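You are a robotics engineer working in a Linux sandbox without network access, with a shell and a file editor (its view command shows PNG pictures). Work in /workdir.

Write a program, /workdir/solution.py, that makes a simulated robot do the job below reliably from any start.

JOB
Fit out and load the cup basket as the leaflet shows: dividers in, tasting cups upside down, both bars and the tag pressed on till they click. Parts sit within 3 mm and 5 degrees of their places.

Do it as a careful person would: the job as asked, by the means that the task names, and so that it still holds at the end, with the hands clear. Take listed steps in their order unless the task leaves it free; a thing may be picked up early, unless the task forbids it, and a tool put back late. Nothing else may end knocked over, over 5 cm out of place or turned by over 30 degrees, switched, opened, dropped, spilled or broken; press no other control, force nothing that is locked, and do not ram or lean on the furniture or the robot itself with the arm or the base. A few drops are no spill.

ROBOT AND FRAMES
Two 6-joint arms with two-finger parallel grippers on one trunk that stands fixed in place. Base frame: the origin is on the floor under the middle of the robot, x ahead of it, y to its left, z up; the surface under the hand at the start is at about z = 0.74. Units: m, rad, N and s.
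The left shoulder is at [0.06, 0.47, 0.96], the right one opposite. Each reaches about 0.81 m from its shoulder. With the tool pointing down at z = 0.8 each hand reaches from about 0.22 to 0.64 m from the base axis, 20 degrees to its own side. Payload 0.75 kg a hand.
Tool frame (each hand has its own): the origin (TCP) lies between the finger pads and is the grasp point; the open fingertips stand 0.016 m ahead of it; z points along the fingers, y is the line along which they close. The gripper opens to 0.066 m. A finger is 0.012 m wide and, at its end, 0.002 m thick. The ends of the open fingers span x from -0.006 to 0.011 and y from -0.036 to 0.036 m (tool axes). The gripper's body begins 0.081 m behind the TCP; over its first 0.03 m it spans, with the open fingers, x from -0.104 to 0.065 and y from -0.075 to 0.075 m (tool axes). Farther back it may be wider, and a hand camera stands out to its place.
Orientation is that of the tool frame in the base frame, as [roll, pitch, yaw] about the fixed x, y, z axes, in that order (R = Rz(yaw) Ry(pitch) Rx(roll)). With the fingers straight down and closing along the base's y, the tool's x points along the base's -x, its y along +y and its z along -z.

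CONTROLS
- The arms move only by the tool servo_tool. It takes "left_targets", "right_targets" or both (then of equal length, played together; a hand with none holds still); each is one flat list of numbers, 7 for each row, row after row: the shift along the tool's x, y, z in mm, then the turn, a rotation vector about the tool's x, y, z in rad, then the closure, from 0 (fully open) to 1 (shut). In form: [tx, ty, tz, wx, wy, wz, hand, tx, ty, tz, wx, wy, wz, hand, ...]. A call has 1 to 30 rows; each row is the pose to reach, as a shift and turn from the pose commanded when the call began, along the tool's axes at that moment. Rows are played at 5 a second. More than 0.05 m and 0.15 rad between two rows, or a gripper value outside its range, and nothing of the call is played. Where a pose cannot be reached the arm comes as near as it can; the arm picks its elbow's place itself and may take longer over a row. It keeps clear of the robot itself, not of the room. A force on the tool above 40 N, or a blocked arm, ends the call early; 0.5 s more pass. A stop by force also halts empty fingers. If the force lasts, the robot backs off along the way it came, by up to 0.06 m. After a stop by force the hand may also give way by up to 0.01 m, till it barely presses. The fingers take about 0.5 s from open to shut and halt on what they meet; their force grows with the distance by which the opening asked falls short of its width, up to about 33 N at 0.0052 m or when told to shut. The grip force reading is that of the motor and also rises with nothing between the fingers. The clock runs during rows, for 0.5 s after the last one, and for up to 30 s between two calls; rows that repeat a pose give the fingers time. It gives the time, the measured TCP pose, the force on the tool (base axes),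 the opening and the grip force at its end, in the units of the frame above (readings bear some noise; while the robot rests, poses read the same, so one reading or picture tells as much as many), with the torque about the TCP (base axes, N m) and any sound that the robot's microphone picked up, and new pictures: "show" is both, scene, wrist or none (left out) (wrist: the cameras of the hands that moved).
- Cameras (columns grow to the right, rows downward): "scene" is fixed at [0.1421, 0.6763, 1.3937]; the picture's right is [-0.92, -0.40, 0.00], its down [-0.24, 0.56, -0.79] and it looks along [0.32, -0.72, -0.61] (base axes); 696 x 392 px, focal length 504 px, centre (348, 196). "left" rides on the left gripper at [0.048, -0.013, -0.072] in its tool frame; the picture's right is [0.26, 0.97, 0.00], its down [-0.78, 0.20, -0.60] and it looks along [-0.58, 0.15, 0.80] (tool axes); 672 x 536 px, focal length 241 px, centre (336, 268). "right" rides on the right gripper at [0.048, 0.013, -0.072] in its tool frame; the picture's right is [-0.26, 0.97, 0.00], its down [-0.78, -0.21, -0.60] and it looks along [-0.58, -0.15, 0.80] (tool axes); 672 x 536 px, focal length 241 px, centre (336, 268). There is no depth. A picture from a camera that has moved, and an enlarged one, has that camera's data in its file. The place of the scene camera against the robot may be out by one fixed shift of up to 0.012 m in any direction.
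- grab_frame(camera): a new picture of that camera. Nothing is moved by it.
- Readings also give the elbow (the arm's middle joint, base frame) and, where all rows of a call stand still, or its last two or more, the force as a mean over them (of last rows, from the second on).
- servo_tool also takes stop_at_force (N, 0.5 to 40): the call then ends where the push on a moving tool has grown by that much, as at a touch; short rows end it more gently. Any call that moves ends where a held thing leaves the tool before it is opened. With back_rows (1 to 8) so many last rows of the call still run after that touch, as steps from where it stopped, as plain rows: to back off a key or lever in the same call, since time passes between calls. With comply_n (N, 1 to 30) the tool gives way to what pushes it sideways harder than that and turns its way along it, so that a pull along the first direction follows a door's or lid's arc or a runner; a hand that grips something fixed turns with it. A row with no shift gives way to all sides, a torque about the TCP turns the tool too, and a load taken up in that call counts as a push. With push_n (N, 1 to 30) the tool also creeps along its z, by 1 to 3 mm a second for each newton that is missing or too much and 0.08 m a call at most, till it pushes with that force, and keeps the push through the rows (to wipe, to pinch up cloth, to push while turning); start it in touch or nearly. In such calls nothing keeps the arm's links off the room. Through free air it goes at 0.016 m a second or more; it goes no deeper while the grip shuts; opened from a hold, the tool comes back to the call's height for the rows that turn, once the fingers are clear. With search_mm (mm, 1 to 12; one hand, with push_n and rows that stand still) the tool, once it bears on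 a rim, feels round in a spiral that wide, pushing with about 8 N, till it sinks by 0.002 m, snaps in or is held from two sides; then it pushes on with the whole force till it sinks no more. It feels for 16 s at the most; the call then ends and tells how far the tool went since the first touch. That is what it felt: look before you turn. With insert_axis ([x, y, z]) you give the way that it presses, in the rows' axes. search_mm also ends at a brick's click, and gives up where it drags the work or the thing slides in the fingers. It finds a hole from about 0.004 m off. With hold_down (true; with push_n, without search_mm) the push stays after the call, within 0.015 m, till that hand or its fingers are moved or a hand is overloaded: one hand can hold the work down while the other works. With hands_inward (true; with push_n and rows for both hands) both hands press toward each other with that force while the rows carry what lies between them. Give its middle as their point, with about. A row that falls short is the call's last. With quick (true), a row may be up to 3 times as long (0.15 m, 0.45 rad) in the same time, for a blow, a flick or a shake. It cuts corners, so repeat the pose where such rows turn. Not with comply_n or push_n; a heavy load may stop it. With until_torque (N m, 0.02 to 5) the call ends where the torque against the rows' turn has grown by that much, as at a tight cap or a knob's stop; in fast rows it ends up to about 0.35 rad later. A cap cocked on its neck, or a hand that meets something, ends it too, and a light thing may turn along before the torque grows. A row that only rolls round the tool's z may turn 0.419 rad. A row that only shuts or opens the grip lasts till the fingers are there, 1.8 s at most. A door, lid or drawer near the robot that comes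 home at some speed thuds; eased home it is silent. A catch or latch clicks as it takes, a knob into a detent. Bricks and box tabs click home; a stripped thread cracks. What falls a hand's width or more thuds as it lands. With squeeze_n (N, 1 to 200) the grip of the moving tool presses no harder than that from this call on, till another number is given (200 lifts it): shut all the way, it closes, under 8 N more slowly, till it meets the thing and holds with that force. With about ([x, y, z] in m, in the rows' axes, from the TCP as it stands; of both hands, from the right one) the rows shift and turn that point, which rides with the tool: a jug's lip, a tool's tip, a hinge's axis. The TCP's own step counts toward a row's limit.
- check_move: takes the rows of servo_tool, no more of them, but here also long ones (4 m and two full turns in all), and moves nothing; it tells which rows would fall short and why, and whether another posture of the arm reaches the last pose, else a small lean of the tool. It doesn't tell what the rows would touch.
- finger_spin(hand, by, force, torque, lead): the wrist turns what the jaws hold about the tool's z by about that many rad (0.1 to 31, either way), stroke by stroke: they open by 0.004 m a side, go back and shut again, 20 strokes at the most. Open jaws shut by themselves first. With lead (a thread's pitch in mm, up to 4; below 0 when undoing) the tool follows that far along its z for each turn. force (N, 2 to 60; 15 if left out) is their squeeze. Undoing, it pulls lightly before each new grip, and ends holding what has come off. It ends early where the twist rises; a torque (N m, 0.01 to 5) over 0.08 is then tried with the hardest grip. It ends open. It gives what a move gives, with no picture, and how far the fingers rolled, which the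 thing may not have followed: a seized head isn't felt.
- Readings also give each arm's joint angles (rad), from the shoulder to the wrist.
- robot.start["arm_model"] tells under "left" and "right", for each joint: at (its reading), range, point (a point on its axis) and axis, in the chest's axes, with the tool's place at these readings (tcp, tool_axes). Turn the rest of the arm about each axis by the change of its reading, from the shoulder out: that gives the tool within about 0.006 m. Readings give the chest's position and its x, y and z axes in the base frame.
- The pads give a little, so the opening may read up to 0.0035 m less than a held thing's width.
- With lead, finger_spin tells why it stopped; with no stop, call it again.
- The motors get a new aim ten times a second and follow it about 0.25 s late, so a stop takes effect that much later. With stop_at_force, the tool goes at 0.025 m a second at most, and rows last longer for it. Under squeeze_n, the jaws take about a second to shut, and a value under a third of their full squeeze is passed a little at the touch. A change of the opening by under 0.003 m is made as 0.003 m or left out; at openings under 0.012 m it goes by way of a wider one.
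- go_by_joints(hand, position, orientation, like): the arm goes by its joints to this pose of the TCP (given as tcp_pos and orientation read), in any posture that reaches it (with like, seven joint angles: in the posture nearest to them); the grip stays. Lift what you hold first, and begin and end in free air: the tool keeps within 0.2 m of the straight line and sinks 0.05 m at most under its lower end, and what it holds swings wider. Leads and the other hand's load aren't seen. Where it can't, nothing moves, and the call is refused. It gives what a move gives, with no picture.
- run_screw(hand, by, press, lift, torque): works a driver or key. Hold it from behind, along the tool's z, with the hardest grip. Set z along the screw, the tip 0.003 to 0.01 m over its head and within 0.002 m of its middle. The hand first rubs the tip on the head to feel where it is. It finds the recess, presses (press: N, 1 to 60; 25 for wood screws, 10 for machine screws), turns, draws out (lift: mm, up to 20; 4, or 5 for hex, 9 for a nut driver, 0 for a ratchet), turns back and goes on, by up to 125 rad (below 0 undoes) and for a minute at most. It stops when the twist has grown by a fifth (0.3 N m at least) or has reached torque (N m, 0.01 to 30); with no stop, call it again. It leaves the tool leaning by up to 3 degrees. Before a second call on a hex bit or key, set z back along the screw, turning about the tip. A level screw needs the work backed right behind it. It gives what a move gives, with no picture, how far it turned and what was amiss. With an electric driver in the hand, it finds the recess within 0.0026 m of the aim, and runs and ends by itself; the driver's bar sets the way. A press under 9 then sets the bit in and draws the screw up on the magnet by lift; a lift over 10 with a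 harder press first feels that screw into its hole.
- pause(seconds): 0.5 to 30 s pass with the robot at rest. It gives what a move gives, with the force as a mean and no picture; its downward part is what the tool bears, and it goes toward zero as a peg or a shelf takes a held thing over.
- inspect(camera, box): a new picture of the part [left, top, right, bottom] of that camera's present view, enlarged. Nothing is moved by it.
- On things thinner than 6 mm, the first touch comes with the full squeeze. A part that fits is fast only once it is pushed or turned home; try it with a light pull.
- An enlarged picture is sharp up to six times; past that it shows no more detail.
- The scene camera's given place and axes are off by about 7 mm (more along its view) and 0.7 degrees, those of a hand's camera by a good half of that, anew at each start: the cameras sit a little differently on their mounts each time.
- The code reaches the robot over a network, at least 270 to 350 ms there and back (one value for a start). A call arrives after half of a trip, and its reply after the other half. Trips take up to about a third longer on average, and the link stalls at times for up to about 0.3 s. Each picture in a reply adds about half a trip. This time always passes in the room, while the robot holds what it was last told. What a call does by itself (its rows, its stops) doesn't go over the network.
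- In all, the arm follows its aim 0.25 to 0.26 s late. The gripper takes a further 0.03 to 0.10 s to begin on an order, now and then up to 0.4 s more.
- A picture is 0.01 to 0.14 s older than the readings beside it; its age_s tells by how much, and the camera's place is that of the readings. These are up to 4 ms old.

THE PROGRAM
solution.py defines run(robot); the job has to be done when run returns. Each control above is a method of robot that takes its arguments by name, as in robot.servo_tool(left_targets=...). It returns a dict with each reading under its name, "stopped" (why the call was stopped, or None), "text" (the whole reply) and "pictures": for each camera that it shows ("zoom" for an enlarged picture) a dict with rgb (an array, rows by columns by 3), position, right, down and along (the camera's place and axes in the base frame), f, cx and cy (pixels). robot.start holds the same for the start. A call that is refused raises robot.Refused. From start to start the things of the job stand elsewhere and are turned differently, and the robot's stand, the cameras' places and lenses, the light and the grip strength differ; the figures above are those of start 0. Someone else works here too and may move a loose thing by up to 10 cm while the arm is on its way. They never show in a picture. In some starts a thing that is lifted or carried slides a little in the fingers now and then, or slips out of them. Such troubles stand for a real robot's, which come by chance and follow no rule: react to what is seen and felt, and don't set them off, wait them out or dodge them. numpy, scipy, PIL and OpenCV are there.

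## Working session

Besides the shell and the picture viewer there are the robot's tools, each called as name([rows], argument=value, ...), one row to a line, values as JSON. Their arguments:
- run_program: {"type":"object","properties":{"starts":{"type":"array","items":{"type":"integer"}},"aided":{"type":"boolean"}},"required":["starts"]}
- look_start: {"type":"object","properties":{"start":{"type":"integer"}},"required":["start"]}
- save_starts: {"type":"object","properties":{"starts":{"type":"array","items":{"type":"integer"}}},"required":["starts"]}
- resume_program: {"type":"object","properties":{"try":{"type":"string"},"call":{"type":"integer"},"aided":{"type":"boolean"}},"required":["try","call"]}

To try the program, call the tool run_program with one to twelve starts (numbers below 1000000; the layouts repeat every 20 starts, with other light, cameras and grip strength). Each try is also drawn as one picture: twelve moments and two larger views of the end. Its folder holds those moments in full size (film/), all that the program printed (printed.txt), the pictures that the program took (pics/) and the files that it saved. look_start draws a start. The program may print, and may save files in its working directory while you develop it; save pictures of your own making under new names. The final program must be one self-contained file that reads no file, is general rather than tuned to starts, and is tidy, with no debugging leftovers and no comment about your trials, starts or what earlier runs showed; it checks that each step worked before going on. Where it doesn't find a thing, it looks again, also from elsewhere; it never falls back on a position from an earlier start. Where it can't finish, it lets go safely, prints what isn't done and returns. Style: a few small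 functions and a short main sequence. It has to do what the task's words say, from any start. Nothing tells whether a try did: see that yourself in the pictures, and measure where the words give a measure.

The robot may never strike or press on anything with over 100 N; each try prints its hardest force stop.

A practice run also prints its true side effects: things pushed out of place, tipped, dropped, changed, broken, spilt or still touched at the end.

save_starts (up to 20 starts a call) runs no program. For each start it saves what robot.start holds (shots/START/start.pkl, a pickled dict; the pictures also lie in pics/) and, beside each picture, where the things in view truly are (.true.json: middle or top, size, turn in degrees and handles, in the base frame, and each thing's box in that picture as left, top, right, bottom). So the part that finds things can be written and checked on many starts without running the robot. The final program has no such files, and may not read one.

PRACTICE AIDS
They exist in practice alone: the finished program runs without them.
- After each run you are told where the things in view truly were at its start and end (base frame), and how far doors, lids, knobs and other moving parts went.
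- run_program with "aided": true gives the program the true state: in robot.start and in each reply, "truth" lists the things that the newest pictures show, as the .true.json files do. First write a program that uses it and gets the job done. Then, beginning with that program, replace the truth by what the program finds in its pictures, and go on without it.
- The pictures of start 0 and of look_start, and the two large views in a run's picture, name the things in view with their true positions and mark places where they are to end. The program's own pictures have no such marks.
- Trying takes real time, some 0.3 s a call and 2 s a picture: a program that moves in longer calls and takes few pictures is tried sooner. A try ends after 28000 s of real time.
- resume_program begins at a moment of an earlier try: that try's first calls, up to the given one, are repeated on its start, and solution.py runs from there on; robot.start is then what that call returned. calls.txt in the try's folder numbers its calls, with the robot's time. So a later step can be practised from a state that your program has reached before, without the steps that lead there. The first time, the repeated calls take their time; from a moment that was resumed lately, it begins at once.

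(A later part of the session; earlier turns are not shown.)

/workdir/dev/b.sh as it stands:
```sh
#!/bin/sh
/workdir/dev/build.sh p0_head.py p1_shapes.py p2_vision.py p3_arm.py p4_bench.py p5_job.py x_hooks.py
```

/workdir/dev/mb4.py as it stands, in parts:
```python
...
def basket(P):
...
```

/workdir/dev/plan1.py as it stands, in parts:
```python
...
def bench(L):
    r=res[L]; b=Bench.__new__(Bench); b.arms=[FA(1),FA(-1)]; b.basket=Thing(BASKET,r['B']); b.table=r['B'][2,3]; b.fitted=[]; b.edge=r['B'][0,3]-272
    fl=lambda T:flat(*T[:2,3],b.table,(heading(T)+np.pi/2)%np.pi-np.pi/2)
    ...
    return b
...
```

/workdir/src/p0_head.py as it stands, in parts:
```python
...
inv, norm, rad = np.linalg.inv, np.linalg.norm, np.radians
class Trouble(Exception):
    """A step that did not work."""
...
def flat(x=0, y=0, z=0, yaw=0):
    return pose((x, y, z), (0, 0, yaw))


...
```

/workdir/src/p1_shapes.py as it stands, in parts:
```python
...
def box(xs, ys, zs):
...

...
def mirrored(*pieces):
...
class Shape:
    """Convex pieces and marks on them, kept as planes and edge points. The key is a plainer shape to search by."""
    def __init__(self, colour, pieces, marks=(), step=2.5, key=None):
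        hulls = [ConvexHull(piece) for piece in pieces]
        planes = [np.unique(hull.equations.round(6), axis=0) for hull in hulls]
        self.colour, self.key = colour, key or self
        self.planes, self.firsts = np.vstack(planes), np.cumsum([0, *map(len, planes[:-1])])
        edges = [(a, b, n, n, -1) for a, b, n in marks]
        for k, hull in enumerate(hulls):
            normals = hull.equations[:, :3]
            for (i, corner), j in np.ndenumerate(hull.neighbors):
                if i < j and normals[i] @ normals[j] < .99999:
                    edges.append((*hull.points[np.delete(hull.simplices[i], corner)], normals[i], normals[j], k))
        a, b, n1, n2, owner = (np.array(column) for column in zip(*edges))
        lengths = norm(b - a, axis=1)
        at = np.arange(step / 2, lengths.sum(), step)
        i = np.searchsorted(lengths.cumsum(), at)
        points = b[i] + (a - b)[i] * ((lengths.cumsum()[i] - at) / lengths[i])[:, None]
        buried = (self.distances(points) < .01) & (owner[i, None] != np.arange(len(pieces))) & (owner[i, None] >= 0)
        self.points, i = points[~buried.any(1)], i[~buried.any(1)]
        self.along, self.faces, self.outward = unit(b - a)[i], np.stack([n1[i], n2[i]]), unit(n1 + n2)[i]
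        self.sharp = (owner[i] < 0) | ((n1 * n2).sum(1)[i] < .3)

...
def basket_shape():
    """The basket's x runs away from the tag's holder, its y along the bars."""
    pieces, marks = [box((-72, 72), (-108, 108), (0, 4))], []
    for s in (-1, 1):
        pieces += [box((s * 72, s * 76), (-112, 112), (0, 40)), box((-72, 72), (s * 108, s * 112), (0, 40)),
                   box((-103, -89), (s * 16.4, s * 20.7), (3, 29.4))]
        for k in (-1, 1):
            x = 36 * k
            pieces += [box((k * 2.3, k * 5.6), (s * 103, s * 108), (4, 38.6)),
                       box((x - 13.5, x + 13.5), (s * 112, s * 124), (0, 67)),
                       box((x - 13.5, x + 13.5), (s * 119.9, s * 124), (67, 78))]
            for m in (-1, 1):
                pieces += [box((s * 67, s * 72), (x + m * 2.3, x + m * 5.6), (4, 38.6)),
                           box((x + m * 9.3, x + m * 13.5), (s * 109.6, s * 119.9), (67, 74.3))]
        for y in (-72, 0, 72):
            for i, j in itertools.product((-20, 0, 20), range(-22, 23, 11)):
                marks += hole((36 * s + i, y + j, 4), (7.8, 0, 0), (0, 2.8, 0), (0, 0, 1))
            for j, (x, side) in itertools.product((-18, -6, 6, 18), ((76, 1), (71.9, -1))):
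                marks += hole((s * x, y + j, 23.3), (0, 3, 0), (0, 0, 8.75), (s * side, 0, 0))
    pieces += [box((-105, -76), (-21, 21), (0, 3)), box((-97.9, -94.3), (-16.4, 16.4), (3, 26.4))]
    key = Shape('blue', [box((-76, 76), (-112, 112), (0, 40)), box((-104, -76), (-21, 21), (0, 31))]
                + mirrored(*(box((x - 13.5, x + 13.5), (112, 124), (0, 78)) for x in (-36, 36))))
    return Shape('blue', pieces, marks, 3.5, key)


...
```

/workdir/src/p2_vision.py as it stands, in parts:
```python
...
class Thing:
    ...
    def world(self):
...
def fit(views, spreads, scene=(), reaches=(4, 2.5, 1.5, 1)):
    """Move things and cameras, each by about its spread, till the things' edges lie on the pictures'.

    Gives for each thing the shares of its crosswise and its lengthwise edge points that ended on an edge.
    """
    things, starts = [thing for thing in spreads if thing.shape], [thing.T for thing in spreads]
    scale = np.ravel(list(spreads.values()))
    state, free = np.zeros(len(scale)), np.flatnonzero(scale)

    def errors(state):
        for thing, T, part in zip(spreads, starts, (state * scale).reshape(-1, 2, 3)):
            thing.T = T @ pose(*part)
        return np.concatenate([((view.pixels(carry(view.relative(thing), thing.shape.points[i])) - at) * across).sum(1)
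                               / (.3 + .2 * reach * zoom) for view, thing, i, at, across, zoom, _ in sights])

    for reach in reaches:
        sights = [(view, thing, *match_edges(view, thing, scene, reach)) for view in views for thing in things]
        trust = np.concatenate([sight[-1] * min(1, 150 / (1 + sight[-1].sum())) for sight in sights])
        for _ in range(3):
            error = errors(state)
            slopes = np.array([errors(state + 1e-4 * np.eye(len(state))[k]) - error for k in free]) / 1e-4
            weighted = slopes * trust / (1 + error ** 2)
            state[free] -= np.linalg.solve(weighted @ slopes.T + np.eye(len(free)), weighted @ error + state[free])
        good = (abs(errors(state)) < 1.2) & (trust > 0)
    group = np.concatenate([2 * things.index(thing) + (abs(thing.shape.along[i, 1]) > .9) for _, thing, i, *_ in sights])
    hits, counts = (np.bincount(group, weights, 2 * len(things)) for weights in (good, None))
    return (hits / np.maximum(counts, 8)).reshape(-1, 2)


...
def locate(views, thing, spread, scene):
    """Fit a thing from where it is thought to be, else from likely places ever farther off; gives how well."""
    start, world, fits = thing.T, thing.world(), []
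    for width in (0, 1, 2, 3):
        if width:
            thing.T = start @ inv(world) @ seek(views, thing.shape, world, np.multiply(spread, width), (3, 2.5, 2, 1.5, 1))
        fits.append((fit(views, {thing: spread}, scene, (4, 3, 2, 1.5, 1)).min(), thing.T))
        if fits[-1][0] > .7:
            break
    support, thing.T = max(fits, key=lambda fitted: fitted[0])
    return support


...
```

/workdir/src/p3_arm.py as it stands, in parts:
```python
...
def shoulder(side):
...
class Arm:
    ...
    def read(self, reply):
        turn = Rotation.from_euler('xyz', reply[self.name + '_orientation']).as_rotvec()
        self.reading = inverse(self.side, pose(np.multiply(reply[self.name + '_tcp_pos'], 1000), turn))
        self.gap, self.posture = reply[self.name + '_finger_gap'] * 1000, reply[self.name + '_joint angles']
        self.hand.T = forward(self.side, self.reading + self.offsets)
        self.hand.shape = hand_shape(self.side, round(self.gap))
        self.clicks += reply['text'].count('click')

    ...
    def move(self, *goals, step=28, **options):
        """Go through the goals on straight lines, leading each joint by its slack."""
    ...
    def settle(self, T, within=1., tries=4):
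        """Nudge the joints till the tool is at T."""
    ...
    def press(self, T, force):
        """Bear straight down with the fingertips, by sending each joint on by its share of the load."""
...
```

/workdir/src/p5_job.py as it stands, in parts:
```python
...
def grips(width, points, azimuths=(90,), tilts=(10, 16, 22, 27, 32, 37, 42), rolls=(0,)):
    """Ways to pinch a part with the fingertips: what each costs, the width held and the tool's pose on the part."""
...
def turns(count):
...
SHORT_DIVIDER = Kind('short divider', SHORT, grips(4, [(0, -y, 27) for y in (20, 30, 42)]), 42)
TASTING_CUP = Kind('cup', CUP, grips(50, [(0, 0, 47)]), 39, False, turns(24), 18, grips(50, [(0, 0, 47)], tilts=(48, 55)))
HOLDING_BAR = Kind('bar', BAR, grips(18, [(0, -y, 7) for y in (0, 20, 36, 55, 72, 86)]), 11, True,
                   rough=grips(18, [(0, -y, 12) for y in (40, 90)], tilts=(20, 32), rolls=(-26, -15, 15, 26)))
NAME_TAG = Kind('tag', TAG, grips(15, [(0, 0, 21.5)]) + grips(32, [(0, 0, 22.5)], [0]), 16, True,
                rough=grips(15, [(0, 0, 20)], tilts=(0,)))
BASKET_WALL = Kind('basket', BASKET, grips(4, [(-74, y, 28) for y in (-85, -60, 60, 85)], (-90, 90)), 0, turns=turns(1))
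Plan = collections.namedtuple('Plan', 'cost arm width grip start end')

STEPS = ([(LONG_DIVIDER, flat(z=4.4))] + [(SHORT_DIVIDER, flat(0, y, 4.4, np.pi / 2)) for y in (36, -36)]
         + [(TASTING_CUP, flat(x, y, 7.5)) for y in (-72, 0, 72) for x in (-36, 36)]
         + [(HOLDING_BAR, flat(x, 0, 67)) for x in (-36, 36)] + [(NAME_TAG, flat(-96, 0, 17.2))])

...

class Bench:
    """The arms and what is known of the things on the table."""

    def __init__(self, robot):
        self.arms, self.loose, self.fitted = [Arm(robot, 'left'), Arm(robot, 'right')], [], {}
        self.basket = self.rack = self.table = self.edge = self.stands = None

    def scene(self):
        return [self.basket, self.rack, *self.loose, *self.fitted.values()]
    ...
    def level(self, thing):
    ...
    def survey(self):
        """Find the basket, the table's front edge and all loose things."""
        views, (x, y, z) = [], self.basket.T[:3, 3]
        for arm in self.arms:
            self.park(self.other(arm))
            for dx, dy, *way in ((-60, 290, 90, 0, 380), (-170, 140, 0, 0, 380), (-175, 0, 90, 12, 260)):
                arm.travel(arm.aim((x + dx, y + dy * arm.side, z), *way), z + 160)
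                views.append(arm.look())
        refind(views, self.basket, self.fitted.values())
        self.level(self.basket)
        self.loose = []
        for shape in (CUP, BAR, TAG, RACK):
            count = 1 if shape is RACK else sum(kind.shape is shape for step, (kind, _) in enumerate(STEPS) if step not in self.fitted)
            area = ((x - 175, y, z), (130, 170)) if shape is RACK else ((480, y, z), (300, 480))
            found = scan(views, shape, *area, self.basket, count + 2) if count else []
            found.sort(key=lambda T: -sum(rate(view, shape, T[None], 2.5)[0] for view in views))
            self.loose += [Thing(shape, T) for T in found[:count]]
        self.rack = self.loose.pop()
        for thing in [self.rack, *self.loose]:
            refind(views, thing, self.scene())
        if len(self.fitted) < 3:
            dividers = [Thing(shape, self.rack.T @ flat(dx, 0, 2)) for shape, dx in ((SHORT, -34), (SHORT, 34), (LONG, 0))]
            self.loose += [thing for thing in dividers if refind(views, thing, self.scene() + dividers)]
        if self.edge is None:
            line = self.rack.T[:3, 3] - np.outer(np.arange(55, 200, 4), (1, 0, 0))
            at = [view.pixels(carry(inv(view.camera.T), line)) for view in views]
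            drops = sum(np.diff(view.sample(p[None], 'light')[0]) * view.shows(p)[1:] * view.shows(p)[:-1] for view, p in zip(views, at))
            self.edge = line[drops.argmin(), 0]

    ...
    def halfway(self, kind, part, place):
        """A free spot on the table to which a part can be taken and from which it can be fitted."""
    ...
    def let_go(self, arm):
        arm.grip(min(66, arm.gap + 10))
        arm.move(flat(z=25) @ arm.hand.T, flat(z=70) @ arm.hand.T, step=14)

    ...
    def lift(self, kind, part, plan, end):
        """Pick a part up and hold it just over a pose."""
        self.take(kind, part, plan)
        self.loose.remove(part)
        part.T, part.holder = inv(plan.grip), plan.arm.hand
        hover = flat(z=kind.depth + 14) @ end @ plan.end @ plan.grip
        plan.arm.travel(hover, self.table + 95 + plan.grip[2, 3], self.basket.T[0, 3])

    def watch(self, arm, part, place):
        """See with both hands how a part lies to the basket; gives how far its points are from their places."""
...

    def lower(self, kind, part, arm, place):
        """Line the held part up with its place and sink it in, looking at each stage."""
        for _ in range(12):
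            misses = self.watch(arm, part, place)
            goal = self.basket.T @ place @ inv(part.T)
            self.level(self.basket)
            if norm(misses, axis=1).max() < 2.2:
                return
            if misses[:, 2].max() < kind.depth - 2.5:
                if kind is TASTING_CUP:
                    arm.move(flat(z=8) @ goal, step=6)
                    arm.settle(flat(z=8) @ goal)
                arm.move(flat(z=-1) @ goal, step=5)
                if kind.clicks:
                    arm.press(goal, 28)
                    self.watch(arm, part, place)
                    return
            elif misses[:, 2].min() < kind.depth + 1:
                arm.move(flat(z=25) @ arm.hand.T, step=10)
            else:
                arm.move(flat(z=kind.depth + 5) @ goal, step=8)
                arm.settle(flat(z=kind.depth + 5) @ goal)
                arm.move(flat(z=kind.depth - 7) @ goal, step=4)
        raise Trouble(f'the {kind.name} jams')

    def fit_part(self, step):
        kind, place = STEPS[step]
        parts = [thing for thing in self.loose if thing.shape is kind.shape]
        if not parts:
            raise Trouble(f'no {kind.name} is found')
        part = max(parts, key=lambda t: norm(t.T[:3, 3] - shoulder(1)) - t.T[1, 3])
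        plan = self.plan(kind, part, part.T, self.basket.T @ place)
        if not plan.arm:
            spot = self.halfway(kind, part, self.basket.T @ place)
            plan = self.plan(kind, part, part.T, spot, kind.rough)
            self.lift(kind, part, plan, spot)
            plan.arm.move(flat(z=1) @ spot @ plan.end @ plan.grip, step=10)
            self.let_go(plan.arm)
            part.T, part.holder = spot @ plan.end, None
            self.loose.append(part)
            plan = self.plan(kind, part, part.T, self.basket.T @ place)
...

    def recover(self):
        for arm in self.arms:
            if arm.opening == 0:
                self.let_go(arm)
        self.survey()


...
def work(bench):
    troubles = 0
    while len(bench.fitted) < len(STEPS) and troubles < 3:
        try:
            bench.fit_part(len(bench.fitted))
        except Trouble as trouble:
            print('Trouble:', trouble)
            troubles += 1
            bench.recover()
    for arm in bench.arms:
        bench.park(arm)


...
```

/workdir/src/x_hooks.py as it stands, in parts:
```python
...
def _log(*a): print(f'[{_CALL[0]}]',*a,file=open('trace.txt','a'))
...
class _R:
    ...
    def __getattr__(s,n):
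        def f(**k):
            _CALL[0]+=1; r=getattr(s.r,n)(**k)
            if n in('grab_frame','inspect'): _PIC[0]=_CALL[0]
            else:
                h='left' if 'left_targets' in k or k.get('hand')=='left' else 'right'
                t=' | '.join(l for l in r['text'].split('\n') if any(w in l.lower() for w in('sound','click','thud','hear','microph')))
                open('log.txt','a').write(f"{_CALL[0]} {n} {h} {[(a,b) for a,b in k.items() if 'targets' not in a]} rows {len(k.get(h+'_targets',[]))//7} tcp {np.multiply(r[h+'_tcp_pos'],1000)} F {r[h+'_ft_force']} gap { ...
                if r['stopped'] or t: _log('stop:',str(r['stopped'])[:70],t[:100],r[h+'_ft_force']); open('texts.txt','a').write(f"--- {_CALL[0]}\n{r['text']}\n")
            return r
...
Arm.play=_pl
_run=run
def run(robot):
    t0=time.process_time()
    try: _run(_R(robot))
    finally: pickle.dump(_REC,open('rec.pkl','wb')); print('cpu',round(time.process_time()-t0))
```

```bash
cd /workdir; python - <<'E'
p='src/p1_shapes.py'; s=open(p).read()
s=s.replace('''"""The basket's x runs away from the tag's holder, its y along the bars."""''','''"""The basket's x runs away from the tag's holder, its y along the bars; heights count from its feet's tops."""''')
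s=s.replace("""    key = Shape('blue', [box((-76, 76), (-112, 112), (0, 40)), box((-104, -76), (-21, 21), (0, 31))]
                + mirrored(*(box((x - 13.5, x + 13.5), (112, 124), (0, 78)) for x in (-36, 36))))
    return Shape('blue', pieces, marks, 3.5, key)
""","""    blocks = [box((-76, 76), (-112, 112), (0, 40)), box((-104, -76), (-21, 21), (0, 31)),
              *mirrored(*(box((x - 13.5, x + 13.5), (112, 124), (0, 78)) for x in (-36, 36)))]
    feet = (0, 0, 3.5)
    return Shape('blue', np.add(pieces, feet), [(a + feet, b + feet, normal) for a, b, normal in marks], 3.5,
                 Shape('blue', np.add(blocks, feet)))
""")
open(p,'w').write(s)
p='src/p2_vision.py'; s=open(p).read()
s=s.replace("Gives for each thing the shares of its crosswise and its lengthwise edge points that ended on an edge.","Gives for each thing the share of its edge points that ended on an edge: at its ends, and along its length.")
s=s.replace("(abs(thing.shape.along[i, 1]) > .9) for","thing.shape.lengthwise[i] for")
s=s.replace("""        fits.append((fit(views, {thing: spread}, scene, (4, 3, 2, 1.5, 1)).min(), thing.T))
        if fits[-1][0] > .7:""","""        fits.append((fit(views, {thing: spread}, scene, (4, 3, 2, 1.5, 1)).min() - .1 * (width > 0), thing.T))
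        if fits[-1][0] > .65:""")
open(p,'w').write(s)
p='src/p1_shapes.py'; s=open(p).read()
s=s.replace("""        self.sharp =""","""        self.lengthwise = (abs(self.along[:, 1]) > .9) & (abs(self.points[:, 1]) < .9 * self.points[:, 1].max())
        self.sharp =""")
open(p,'w').write(s)
p='src/p3_arm.py'; s=open(p).read()
s=s.replace("reply['text'].count('click')","any(word in reply['text'] for word in ('snap', 'click'))")
open(p,'w').write(s)
p='src/p5_job.py'; s=open(p).read()
s=s.replace("grips(50, [(0, 0, 47)]), 39, False, turns(24), 18, grips(50, [(0, 0, 47)]","grips(50, [(0, 0, 50)]), 42, False, turns(24), 18, grips(50, [(0, 0, 50)]")
s=s.replace("[(0, -y, 7) for y in (0, 20","[(0, -y, 8) for y in (0, 20").replace("[(0, -y, 12) for y in (40, 90)]","[(0, -y, 13) for y in (40, 90)]")
s=s.replace("[(-74, y, 28)","[(-74, y, 31)")
s=s.replace("flat(z=4.4)","flat(z=7.8)").replace("flat(0, y, 4.4,","flat(0, y, 7.8,").replace("flat(x, y, 7.5)","flat(x, y, 8)").replace("flat(x, 0, 67)","flat(x, 0, 70.9)").replace("flat(-96, 0, 17.2)","flat(-96, 0, 20.2)")
s=s.replace("flat(dx, 0, 2)","flat(dx, 0, 5)").replace("arm.gap + 10","arm.gap + 9").replace("self.table + 95 +","self.table + 98 +")
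s=s.replace('''class Bench:''','''def seated(misses, limit):
    """Whether a part whose points are so far from their places is in place."""
    return norm(misses.mean(0)) < limit and abs(misses[:, 2]).max() < 2.5


class Bench:''')
a=s.index("    def lower(self"); b=s.index("    def recover(self")
s=s[:a]+'''    def lower(self, kind, part, arm, place):
        """Line the held part up with its place and sink it in, looking at each stage."""
        clicks, pushes = arm.clicks, 0
        for _ in range(15):
            misses = self.watch(arm, part, place)
            goal = self.basket.T @ place @ inv(part.T)
            self.level(self.basket)
            if arm.clicks > clicks if kind.clicks else seated(misses, 1.5):
                return
            if misses[:, 2].max() < kind.depth - 2.5 and pushes < 2:
                if kind is TASTING_CUP:
                    arm.move(flat(z=8) @ goal, step=6)
                    arm.settle(flat(z=8) @ goal)
                arm.move(flat(z=-1) @ goal, step=5)
                if kind.clicks:
                    arm.press(goal, 26 + 7 * pushes)
                pushes += kind is not TASTING_CUP
            elif misses[:, 2].min() < kind.depth + 1:
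                arm.move(flat(z=kind.depth + 12 - misses[:, 2].min()) @ arm.hand.T, step=10)
                pushes = 0
            else:
                arm.move(flat(z=kind.depth + 5) @ goal, step=8)
                arm.settle(flat(z=kind.depth + 5) @ goal)
                arm.move(flat(z=kind.depth - 7) @ goal, step=4)
        raise Trouble(f'the {kind.name} jams')

    def fit_part(self, step):
        kind, place = STEPS[step]
        parts, target = [thing for thing in self.loose if thing.shape is kind.shape], self.basket.T @ place
        if not parts:
            raise Trouble(f'no {kind.name} is found')
        part = min(parts, key=lambda t: -999 if norm((t.T - target)[:3, 3]) < 40 else t.T[1, 3] - norm(t.T[:3, 3] - shoulder(1)))
        plan = self.plan(kind, part, part.T, target)
        if not plan.arm:
            spot = self.halfway(kind, part, target)
            plan = self.plan(kind, part, part.T, spot, kind.rough)
            self.lift(kind, part, plan, spot)
            plan.arm.move(flat(z=1) @ spot @ plan.end @ plan.grip, step=10)
            self.let_go(plan.arm)
            part.T, part.holder = spot @ plan.end, None
            self.loose.append(part)
            return
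        self.lift(kind, part, plan, target)
        place = place @ plan.end
        self.lower(kind, part, plan.arm, place)
        part.T, part.holder = inv(self.basket.T) @ part.world(), self.basket
        self.let_go(plan.arm)
        misses = self.watch(plan.arm, part, place)
        self.level(self.basket)
        if seated(misses, 2.2):
            self.fitted[step] = part
        else:
            part.T, part.holder = part.world(), None
            self.loose.append(part)

'''+s[b:]
s=s.replace("""    troubles = 0
    while len(bench.fitted) < len(STEPS) and troubles < 3:
""","""    troubles = 0
    for _ in range(22):
        if len(bench.fitted) == len(STEPS) or troubles > 2:
            break
""")
open(p,'w').write(s)
p='src/x_hooks.py'; s=open(p).read()
s=s.replace("('sound','click','thud','hear','microph')","('heard',)")
s=s.replace("    finally: pickle.dump(_REC","""    except Exception: _log('CRASH',traceback.format_exc()); raise
    finally: pickle.dump(_REC""")
s=s.replace("_run=run\n","_run=run\n_print=print\ndef print(*a,**k):\n    _print(*a,**k)\n    if not k: _log('PRINT',*a)\n")
open(p,'w').write(s)
E
dev/b.sh
```

```text
(no output)
```

run_program(starts=[40,41,42,43,44,45])

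```text
start 40: the program ran to its end; ended at 1049 s after 416 calls; force stops 0; side effects: none; picture: runs/027_start40/film.png
truly, at the start (base frame, m): 
truly, at the end (base frame, m): long divider middle [0.515, 0.043, 0.769], turned -89.0 degrees; short divider middle [0.516, 0.006, 0.769], turned 1.0 degrees; short divider middle [0.514, 0.079, 0.769], turned 1.0 degrees; tasting cup middle [0.478, 0.114, 0.779], turned 87.0 degrees; tasting cup middle [0.551, 0.043, 0.779], turned 65.0 degrees; tasting cup middle [0.479, 0.041, 0.779], turned 67.0 degrees; tasting cup middle [0.551, -0.028, 0.779], turned 83.0 degrees; tasting cup middle [0.157, -0.161, 0.072], turned -178.0 degrees; tasting cup middle [0.48, -0.031, 0.779], turned 133.0 degrees; hold-down bar middle [0.472, -0.316, 0.748], turned -17.0 degrees; hold-down bar middle [0.498, 0.288, 0.748], turned -178.0 degrees; colour tag middle [0.554, 0.334, 0.754], turned 133.0 degrees; filter cover middle [0.39, -0.57, 0.767], turned -86.0 degrees; orange scrap tray middle [0.56, -0.44, 0.755], turned -90.0 degrees; divider stand middle [0.351, 0.056, 0.749], turned -83.0 degrees
Trouble: stopped in row 7 (right hand): the held thing left the tool; the commanded pose is now the measured one
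Trouble: the cup is no longer where it was
Trouble: the cup is no longer where it was
cpu 456

start 41: the program ran to its end; ended at 684 s after 217 calls; force stops 0; side effects: none; picture: runs/027_start41/film.png
truly, at the start (base frame, m): 
truly, at the end (base frame, m): 
Trouble: the part is not seen at the basket
Trouble: no short divider is found
Trouble: no short divider is found
cpu 554

start 42: the program ran to its end; ended at 637 s after 188 calls; force stops 0; side effects: none; picture: runs/027_start42/film.png
truly, at the start (base frame, m): 
truly, at the end (base frame, m): 
Trouble: the part is not seen at the basket
Trouble: no short divider is found
Trouble: no short divider is found
cpu 585

start 43: the program ran to its end; ended at 584 s after 189 calls; force stops 0; side effects: none; picture: runs/027_start43/film.png
truly, at the start (base frame, m): 
truly, at the end (base frame, m): 
Trouble: the short divider jams
Trouble: no short divider is found
Trouble: no short divider is found
cpu 497

start 44: the program ran to its end; ended at 1132 s after 489 calls; force stops 1, the hardest at 40 N; side effects: none; picture: runs/027_start44/film.png
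truly, at the start (base frame, m): 
truly, at the end (base frame, m): long divider middle [0.515, 0.02, 0.769], turned -90.0 degrees; short divider middle [0.515, -0.016, 0.769], turned -180.0 degrees; short divider middle [0.515, 0.055, 0.769], turned 0.0 degrees; tasting cup middle [0.551, 0.092, 0.779], turned 27.0 degrees; tasting cup middle [0.479, 0.092, 0.779], turned 64.0 degrees; tasting cup middle [0.554, 0.019, 0.779], turned 60.0 degrees; tasting cup middle [0.478, 0.019, 0.779], turned 137.0 degrees; tasting cup middle [0.554, -0.052, 0.779], turned 125.0 degrees; tasting cup middle [0.479, -0.053, 0.779], turned 131.0 degrees; hold-down bar middle [0.479, 0.02, 0.82], turned -90.0 degrees; hold-down bar middle [0.515, 0.042, 0.798], turned -89.0 degrees; colour tag middle [0.34, 0.155, 0.754], turned 127.0 degrees; filter cover middle [0.34, -0.57, 0.767], turned -86.0 degrees; orange scrap tray middle [0.51, -0.44, 0.755], turned -90.0 degrees; filter body middle [0.49, -0.64, 0.781], turned -90.0 degrees; clogged mesh sleeve middle [0.34, -0.74, 0.776], turned 90.0 degrees
Trouble: stopped in row 8 (left hand): the force on the tool passed its limit at 40 N (the readings are from after the stop); the commanded pose is now the measured one
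Trouble: the bar is no longer where it was
Trouble: the bar is no longer where it was
cpu 259

start 45: the program ran to its end; ended at 1165 s after 502 calls; force stops 0; side effects: none; picture: runs/027_start45/film.png
truly, at the start (base frame, m): 
truly, at the end (base frame, m): long divider middle [0.512, 0.018, 0.769], turned -90.0 degrees; short divider middle [0.512, -0.018, 0.769], turned -180.0 degrees; short divider middle [0.512, 0.054, 0.769], turned 0.0 degrees; tasting cup middle [0.553, 0.092, 0.779], turned 115.0 degrees; tasting cup middle [0.475, 0.091, 0.779], turned 54.0 degrees; tasting cup middle [0.555, 0.02, 0.779], turned 57.0 degrees; tasting cup middle [0.468, 0.019, 0.779], turned 106.0 degrees; tasting cup middle [0.556, -0.053, 0.779], turned 113.0 degrees; tasting cup middle [0.471, -0.053, 0.779], turned 102.0 degrees; hold-down bar middle [0.476, 0.018, 0.82], turned -90.0 degrees; hold-down bar middle [0.517, 0.029, 0.799], turned -86.0 degrees; colour tag middle [0.365, 0.333, 0.754], turned 115.0 degrees; filter cover middle [0.34, -0.57, 0.767], turned -86.0 degrees; orange scrap tray middle [0.51, -0.44, 0.755], turned -90.0 degrees; filter body middle [0.49, -0.64, 0.781], turned -90.0 degrees; clogged mesh sleeve middle [0.34, -0.74, 0.776], turned 90.0 degrees
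Trouble: the bar is no longer where it was
Trouble: the bar jams
Trouble: the bar is no longer where it was
cpu 297
```

```bash
cd /workdir; cat > dev/tr.sh <<'E'
#!/bin/sh
# tr.sh run from to
awk -v a=$2 -v b=$3 '{n=substr($1,2)+0; if(n>=a&&n<=b) print}' /workdir/runs/$1/trace.txt | sed -E 's/ +/ /g; s/\[ /[/g; s/-0\. /0 /g; s/\.0? / /g' | cut -c1-${4:-135}
E
chmod +x dev/tr.sh; for s in 40 41 42 43 44 45; do echo == $s; grep -e STEP -e PRINT -e stop runs/027_start$s/trace.txt | cut -c1-70 | tr '\n' ' ' | sed 's/STEP //g'; echo; done; dev/tr.sh 027_start41 30 170 | grep -v refind
```

```text
== 40
[71] 0 [109] 1 [135] 2 [175] 3 [205] 4 [253] 5 [261] stop: stopped in row 7 (right hand): the held thing left the too [262] stop: None heard: thud [-0.6, 0.3, -2.4] [263] PRINT Trouble: stopped in row 7 (right hand): the held thing lef [279] 5 [281] PRINT Trouble: the cup is no longer where it was [295] 5 [324] 6 [369] 7 [399] 8 [402] PRINT Trouble: the cup is no longer where it was [416] PRINT cpu 456 
== 41
[69] 0 [95] 1 [119] 2 [172] PRINT Trouble: the part is not seen at the basket [188] 2 [188] PRINT Trouble: no short divider is found [202] 2 [202] PRINT Trouble: no short divider is found [217] PRINT cpu 554 
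== 42
[69] 0 [93] 1 [122] 2 [143] PRINT Trouble: the part is not seen at the basket [159] 2 [159] PRINT Trouble: no short divider is found [173] 2 [173] PRINT Trouble: no short divider is found [188] PRINT cpu 585 
== 43
[37] 0 [60] 1 [82] 2 [144] PRINT Trouble: the short divider jams [160] 2 [160] PRINT Trouble: no short divider is found [174] 2 [174] PRINT Trouble: no short divider is found [189] PRINT cpu 497 
== 44
[37] 0 [70] 1 [92] 2 [115] 3 [143] 4 [171] 5 [197] 6 [223] 7 [253] 8 [282] 9 [345] stop: None heard: snap [-2.5, 0.3, -0.9] [351] 10 [363] 10 [438] stop: stopped in row 8 (left hand): the force on the tool passed [440] PRINT Trouble: stopped in row 8 (left hand): the force on the to [456] 10 [459] PRINT Trouble: the bar is no longer where it was [472] 10 [475] PRINT Trouble: the bar is no longer where it was [489] PRINT cpu 259 
== 45
[37] 0 [63] 1 [88] 2 [117] 3 [143] 4 [174] 5 [201] 6 [240] 7 [265] 8 [295] 8 [334] 9 [339] PRINT Trouble: the bar is no longer where it was [353] 9 [375] stop: None heard: snap [-0.3, 1.9, 2.1] [381] 10 [469] PRINT Trouble: the bar jams [485] 10 [488] PRINT Trouble: the bar is no longer where it was [502] PRINT cpu 297 
[37] survey B [564.9 116.5 740.6] edge 293 RACK[376 99] CUP[395 -112] CUP[528 333] CUP[522 -77] CUP[396 346] CUP[633 328] CUP[663 -97] 
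[44] take long divider [376.5 99.8] left tilt 10 g 1 w 4 gap 3.0
[53] take basket [565.3 116.4] left tilt 10 g 59 w 4 gap 3.7
[69] survey B [527.8 86.9 740.6] edge 293 RACK[355 98] CUP[397 347] CUP[395 -115] CUP[528 332] CUP[522 -78] CUP[634 328] CUP[662 -99] B
[69] STEP 0
[76] take long divider [358.2 98.4] left tilt 16 g -0 w 4 gap 3.0
[80] align True 92 [86 89 90 97] [0.1 1.3 -0.6 0 0.2 0.1] [-0.1 -1.2 1.8 0.2 0.2 0.1]
[80] miss [-0.4 2.8 52.6 0.1 -0.1 0.4] held LONG clicks 0
[88] align True 89 [86 90 91 95] [-0.1 -0.7 0.2 -0.1 0.2 -0.1] [-0.1 -0.2 0.1 -0.3 0.2 -0.1]
[88] miss [-0.5 1.1 28.9 0.6 -0.2 0.1] held LONG clicks 0
[91] align True 85 [86 90 85 95] [0.4 -0.1 0 -0.1 0 0.1] [0.1 0 -0.1 -0.1 -0.2 0.1]
[91] miss [-0.3 1 0.7 0.2 0.1 0.2] held LONG clicks 0
[95] align True 89 [86 92 88 97] [-0.4 0.1 0.4 -0.1 0.3 -0.1] [0 0.7 -0.1 0.2 0.3 -0.2]
[95] miss [-0.3 0.4 0.6 -0.2 -0.2 0 ] FREE LONG clicks 0
[95] STEP 1
[102] take short divider [390.6 104.6] left tilt 10 g -19 w 4 gap 3.0
[106] align True 86 [84 89 87 98] [0 -0.1 -0.5 0.1 0 0.2] [0 0.2 -0.7 0.4 -0.5 0.1]
[106] miss [0 0 54.4 -0.7 -0.3 0.1] held SHORT clicks 0
[112] align True 83 [85 91 89 99] [0 -0.3 -0.1 0 0 -0.1] [0 0 0 -0.2 0 0.1]
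[112] miss [0 -0.3 34.6 0 0.1 0 ] held SHORT clicks 0
[115] align True 70 [86 93 72 90] [0.2 0.3 -0.2 0.1 0 0 ] [0 0.1 0 0.2 0.1 -0.2]
[115] miss [0.8 -0.5 0 -0.2 -0.2 0 ] held SHORT clicks 0
[119] align True 71 [59 49 77 77] [-0.1 -0.1 -0.4 0 -0.1 0 ] [-0.1 -0.4 -0.6 -0.6 -0.3 0.1]
[119] miss [0.4 -0.5 -0.8 -0.4 0.3 0.1] FREE SHORT clicks 0
[119] STEP 2
[126] take short divider [323.6 91.9] left tilt 22 g -22 w 4 gap 3.0
[130] align True 92 [77 90 94 93] [-0.3 0.3 -1 -0.1 0.1 0 ] [-0.1 -0.6 -0.2 0.1 -0.5 0.2]
[130] miss [-1.2 1.3 54.4 -0.1 0 0.5] held SHORT clicks 0
[138] align True 90 [78 89 95 91] [-0.2 -0.2 -0.3 0 0.1 0.1] [0 -0.1 0.1 -0.2 0.1 0 ]
[138] miss [-1.4 0.8 34 0.2 0.5 0 ] held SHORT clicks 0
[141] align True 47 [84 88 63 84] [0 -0.2 -0.5 0 0 0 ] [1 -6.9 1.3 3.4 0.3 -2 ]
[141] miss [-7.2 -1.4 2 0.2 -3.3 -1.9] held SHORT clicks 0
[144] align True 44 [39 32 42 86] [1.5 2 0.3 -0.5 -0.4 -0.5] [-0.5 -2 0 -1.5 0.1 1.4]
[144] miss [-7.3 -5.5 0.8 0.7 1.9 1.5] held SHORT clicks 0
[147] align True 55 [34 41 65 95] [0.1 0 0 0.3 0.5 0.3] [-0.6 9.9 -3.2 -0.5 -0.7 0.4]
[147] miss [1.1 -4.8 50.9 -1 1.8 1.5] held SHORT clicks 0
[154] align True 78 [33 43 81 85] [0.4 0.2 -0.2 0.1 0.7 0.3] [-0.2 0.2 0.2 0.4 -0.1 0.2]
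[154] miss [-0.2 1.1 35.3 0.2 -0.6 0 ] held SHORT clicks 0
[157] align True 64 [41 54 74 85] [0.3 0.6 -0.2 -0.3 0.3 0.7] [1.1 -2.2 2.5 -4.1 1 -0.5]
[157] miss [0.5 -6.5 15 0.4 3.4 -1.3] held SHORT clicks 0
[160] align True 62 [49 31 60 97] [-0.6 1.2 0.1 -0.3 -0.2 -0.5] [-0.3 -0.3 -1.7 -0.8 -0.4 -0.3]
[160] miss [0.1 -5.9 0.8 -1.1 0.9 0 ] held SHORT clicks 0
[163] align True 92 [44 50 93 92] [-0.6 0.4 0.1 -0.1 0.1 0.4] [-0.7 -1 -1.5 -1.1 -0.5 0.9]
[163] miss [-0.8 -5.2 55 -1.8 1.7 0.8] held SHORT clicks 0
[169] align True 77 [45 47 87 76] [-0.3 0.1 -0.2 -0.1 0.2 -0.1] [-0.2 -0.2 -0.6 -0.4 -0.1 0.2]
[169] miss [-1.1 0.1 34.5 -0.3 0.4 0.3] held SHORT clicks 0
```

```bash
cd /workdir; cat > dev/v.py <<'E'
import cv2,numpy as np,sys,glob
ims=[cv2.imread(glob.glob(f'/workdir/runs/{sys.argv[1]}/v{int(n):03d}_*.jpg')[0]) for n in sys.argv[3:]]
k=float(sys.argv[2]); ims=[cv2.resize(i,None,fx=k,fy=k,interpolation=cv2.INTER_AREA) for i in ims]
cv2.imwrite('/workdir/tmp/a.png',np.vstack(ims) if ims[0].shape[1]>ims[0].shape[0]*2 else np.hstack(ims))
E
python dev/v.py 027_start41 .85 141 144;  dev/tr.sh 027_start42 122 143 | grep -v refind; dev/tr.sh 027_start43 82 110 | grep -v refind
```

```text
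[122] align True 69 [78 89 69 83] [-0.1 0.3 0.6 0.1 0.2 0 ] [0 -0.2 -0.2 0.2 -0.6 0 ]
[122] miss [0.4 -0.4 0.1 -0.6 0 0 ] FREE SHORT clicks 0
[122] STEP 2
[129] take short divider [319.4 82.1] left tilt 22 g -22 w 4 gap 2.8
[133] align True 89 [75 82 95 89] [-0.9 0.7 -0.6 0 0.3 0 ] [0.3 0.2 0.6 -0.1 -0.5 0.3]
[133] miss [-0.8 -0.1 56.2 -0.4 0.2 0.5] held SHORT clicks 0
[137] align True 81 [73 87 83 82] [0.9 -0.9 0.5 -0.1 0.2 0 ] [0.1 -0.3 0.1 -0.4 0.2 -0.1]
[137] miss [-1.2 0.5 33.3 0.4 0.7 -0.1] held SHORT clicks 0
[140] align True 38 [78 89 60 59] [-0.1 -0.1 0.4 -0.1 0.1 0 ] [0.3 -3.6 -2.1 10.9 -1.2 -4.6]
[140] miss [-4.1 -0.1 -1.3 -1.2 -10.8 -4.6] held SHORT clicks 0
[143] align False 40 [24 19 53 58] [-1 -1.6 -0.2 -0.4 0.5 0.2] [0.2 4.3 -2.4 2.3 -1.3 -0.1]
[143] PRINT Trouble: the part is not seen at the basket
[82] align True 78 [78 86 80 93] [-0.4 0.1 0.5 0.1 0.1 0 ] [0 0.1 -0.3 0 -1 0 ]
[82] miss [-0.3 0.2 -0.1 -0.9 0.1 0.1] FREE SHORT clicks 0
[82] STEP 2
[89] take short divider [274.2 219 ] left tilt 10 g -19 w 4 gap 2.9
[93] align True 89 [77 81 93 89] [0.1 0.5 0.7 0.1 0.1 0.1] [0.1 -2.7 -0.4 -4.7 -0.4 0.3]
[93] miss [-3 -0.4 54.4 -0.5 4.6 0.2] held SHORT clicks 0
[97] align True 88 [78 88 86 99] [-0.3 -0.3 1 0 0.1 0 ] [-0.1 0 0.1 -0.1 0.2 0 ]
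[97] miss [-0.3 0.3 33.6 0.3 0.1 0.2] held SHORT clicks 0
[100] align True 83 [81 91 92 90] [0.4 -0.4 0.7 0 0.1 -0.1] [0 -1.4 0.4 -1.4 0.1 0.2]
[100] miss [-1.1 -0.1 0.7 0 1.5 0.3] held SHORT clicks 0
[103] align True 85 [81 89 88 91] [0.2 0.1 0.7 -0.1 0.2 0.1] [-0.2 -0.8 0.4 -0.9 0.2 0.5]
[103] miss [-1.2 -0.5 2.3 0.2 0.9 0.5] held SHORT clicks 0
[106] align True 93 [76 87 92 97] [-0.4 0.4 1 0 0.2 -0.1] [0.1 2.1 -1.3 1.8 -0.3 -0.6]
[106] miss [1.8 -1.1 52.5 -0.3 -0.8 0 ] held SHORT clicks 0
```

View /workdir/tmp/a.png

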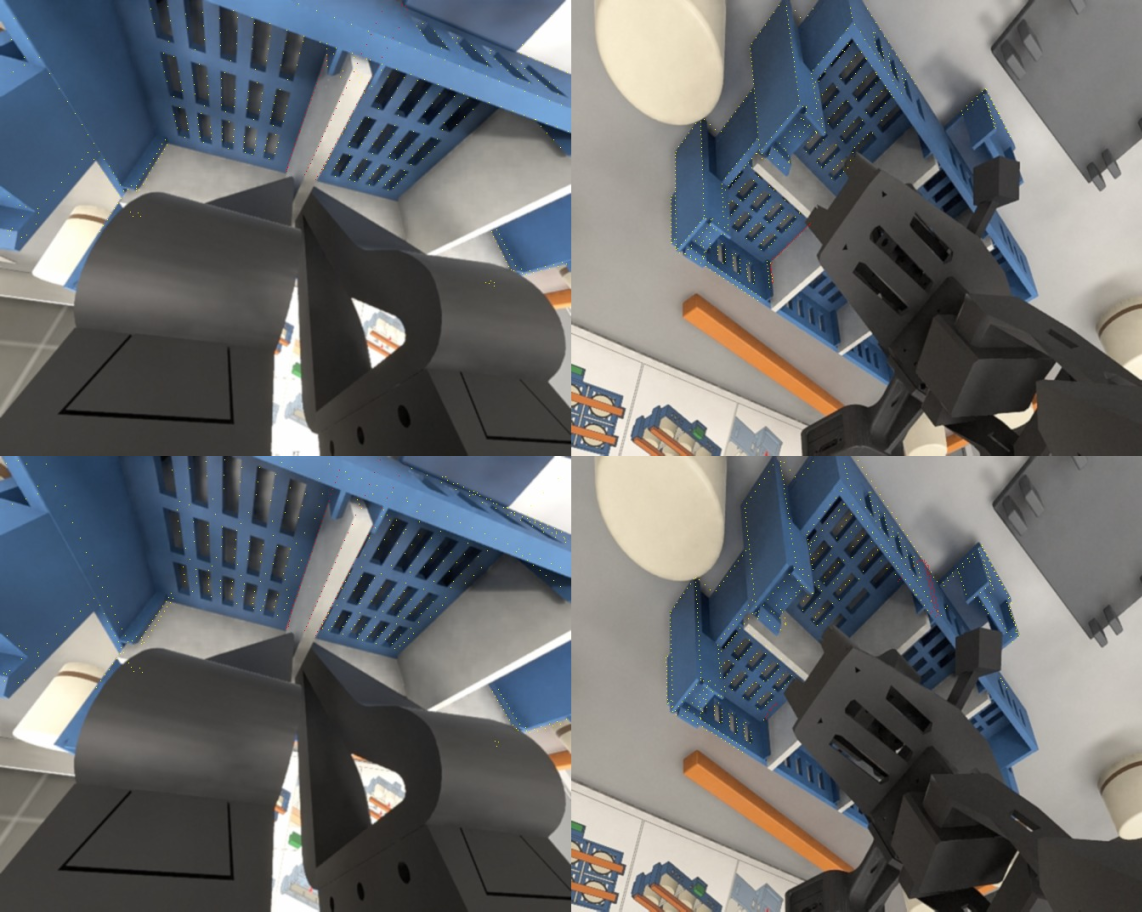

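```bash
cd /workdir; wc -l src/*.py; ls runs | tail -20
```

```text
   61 src/p0_head.py
  151 src/p1_shapes.py
  194 src/p2_vision.py
  180 src/p3_arm.py
   58 src/p4_bench.py
  301 src/p5_job.py
   35 src/x_cal.py
  113 src/x_hooks.py
   21 src/x_met.py
   16 src/x_noise.py
   29 src/x_press.py
   35 src/x_survey.py
 1194 total
016_start36
016_start37
016_start38
016_start39
017_start12
018_start12
019_start12
020_start12
021_start12
022_start12
023_start12
024_start12
025_start12
026_start12
027_start40
027_start41
027_start42
027_start43
027_start44
027_start45
```

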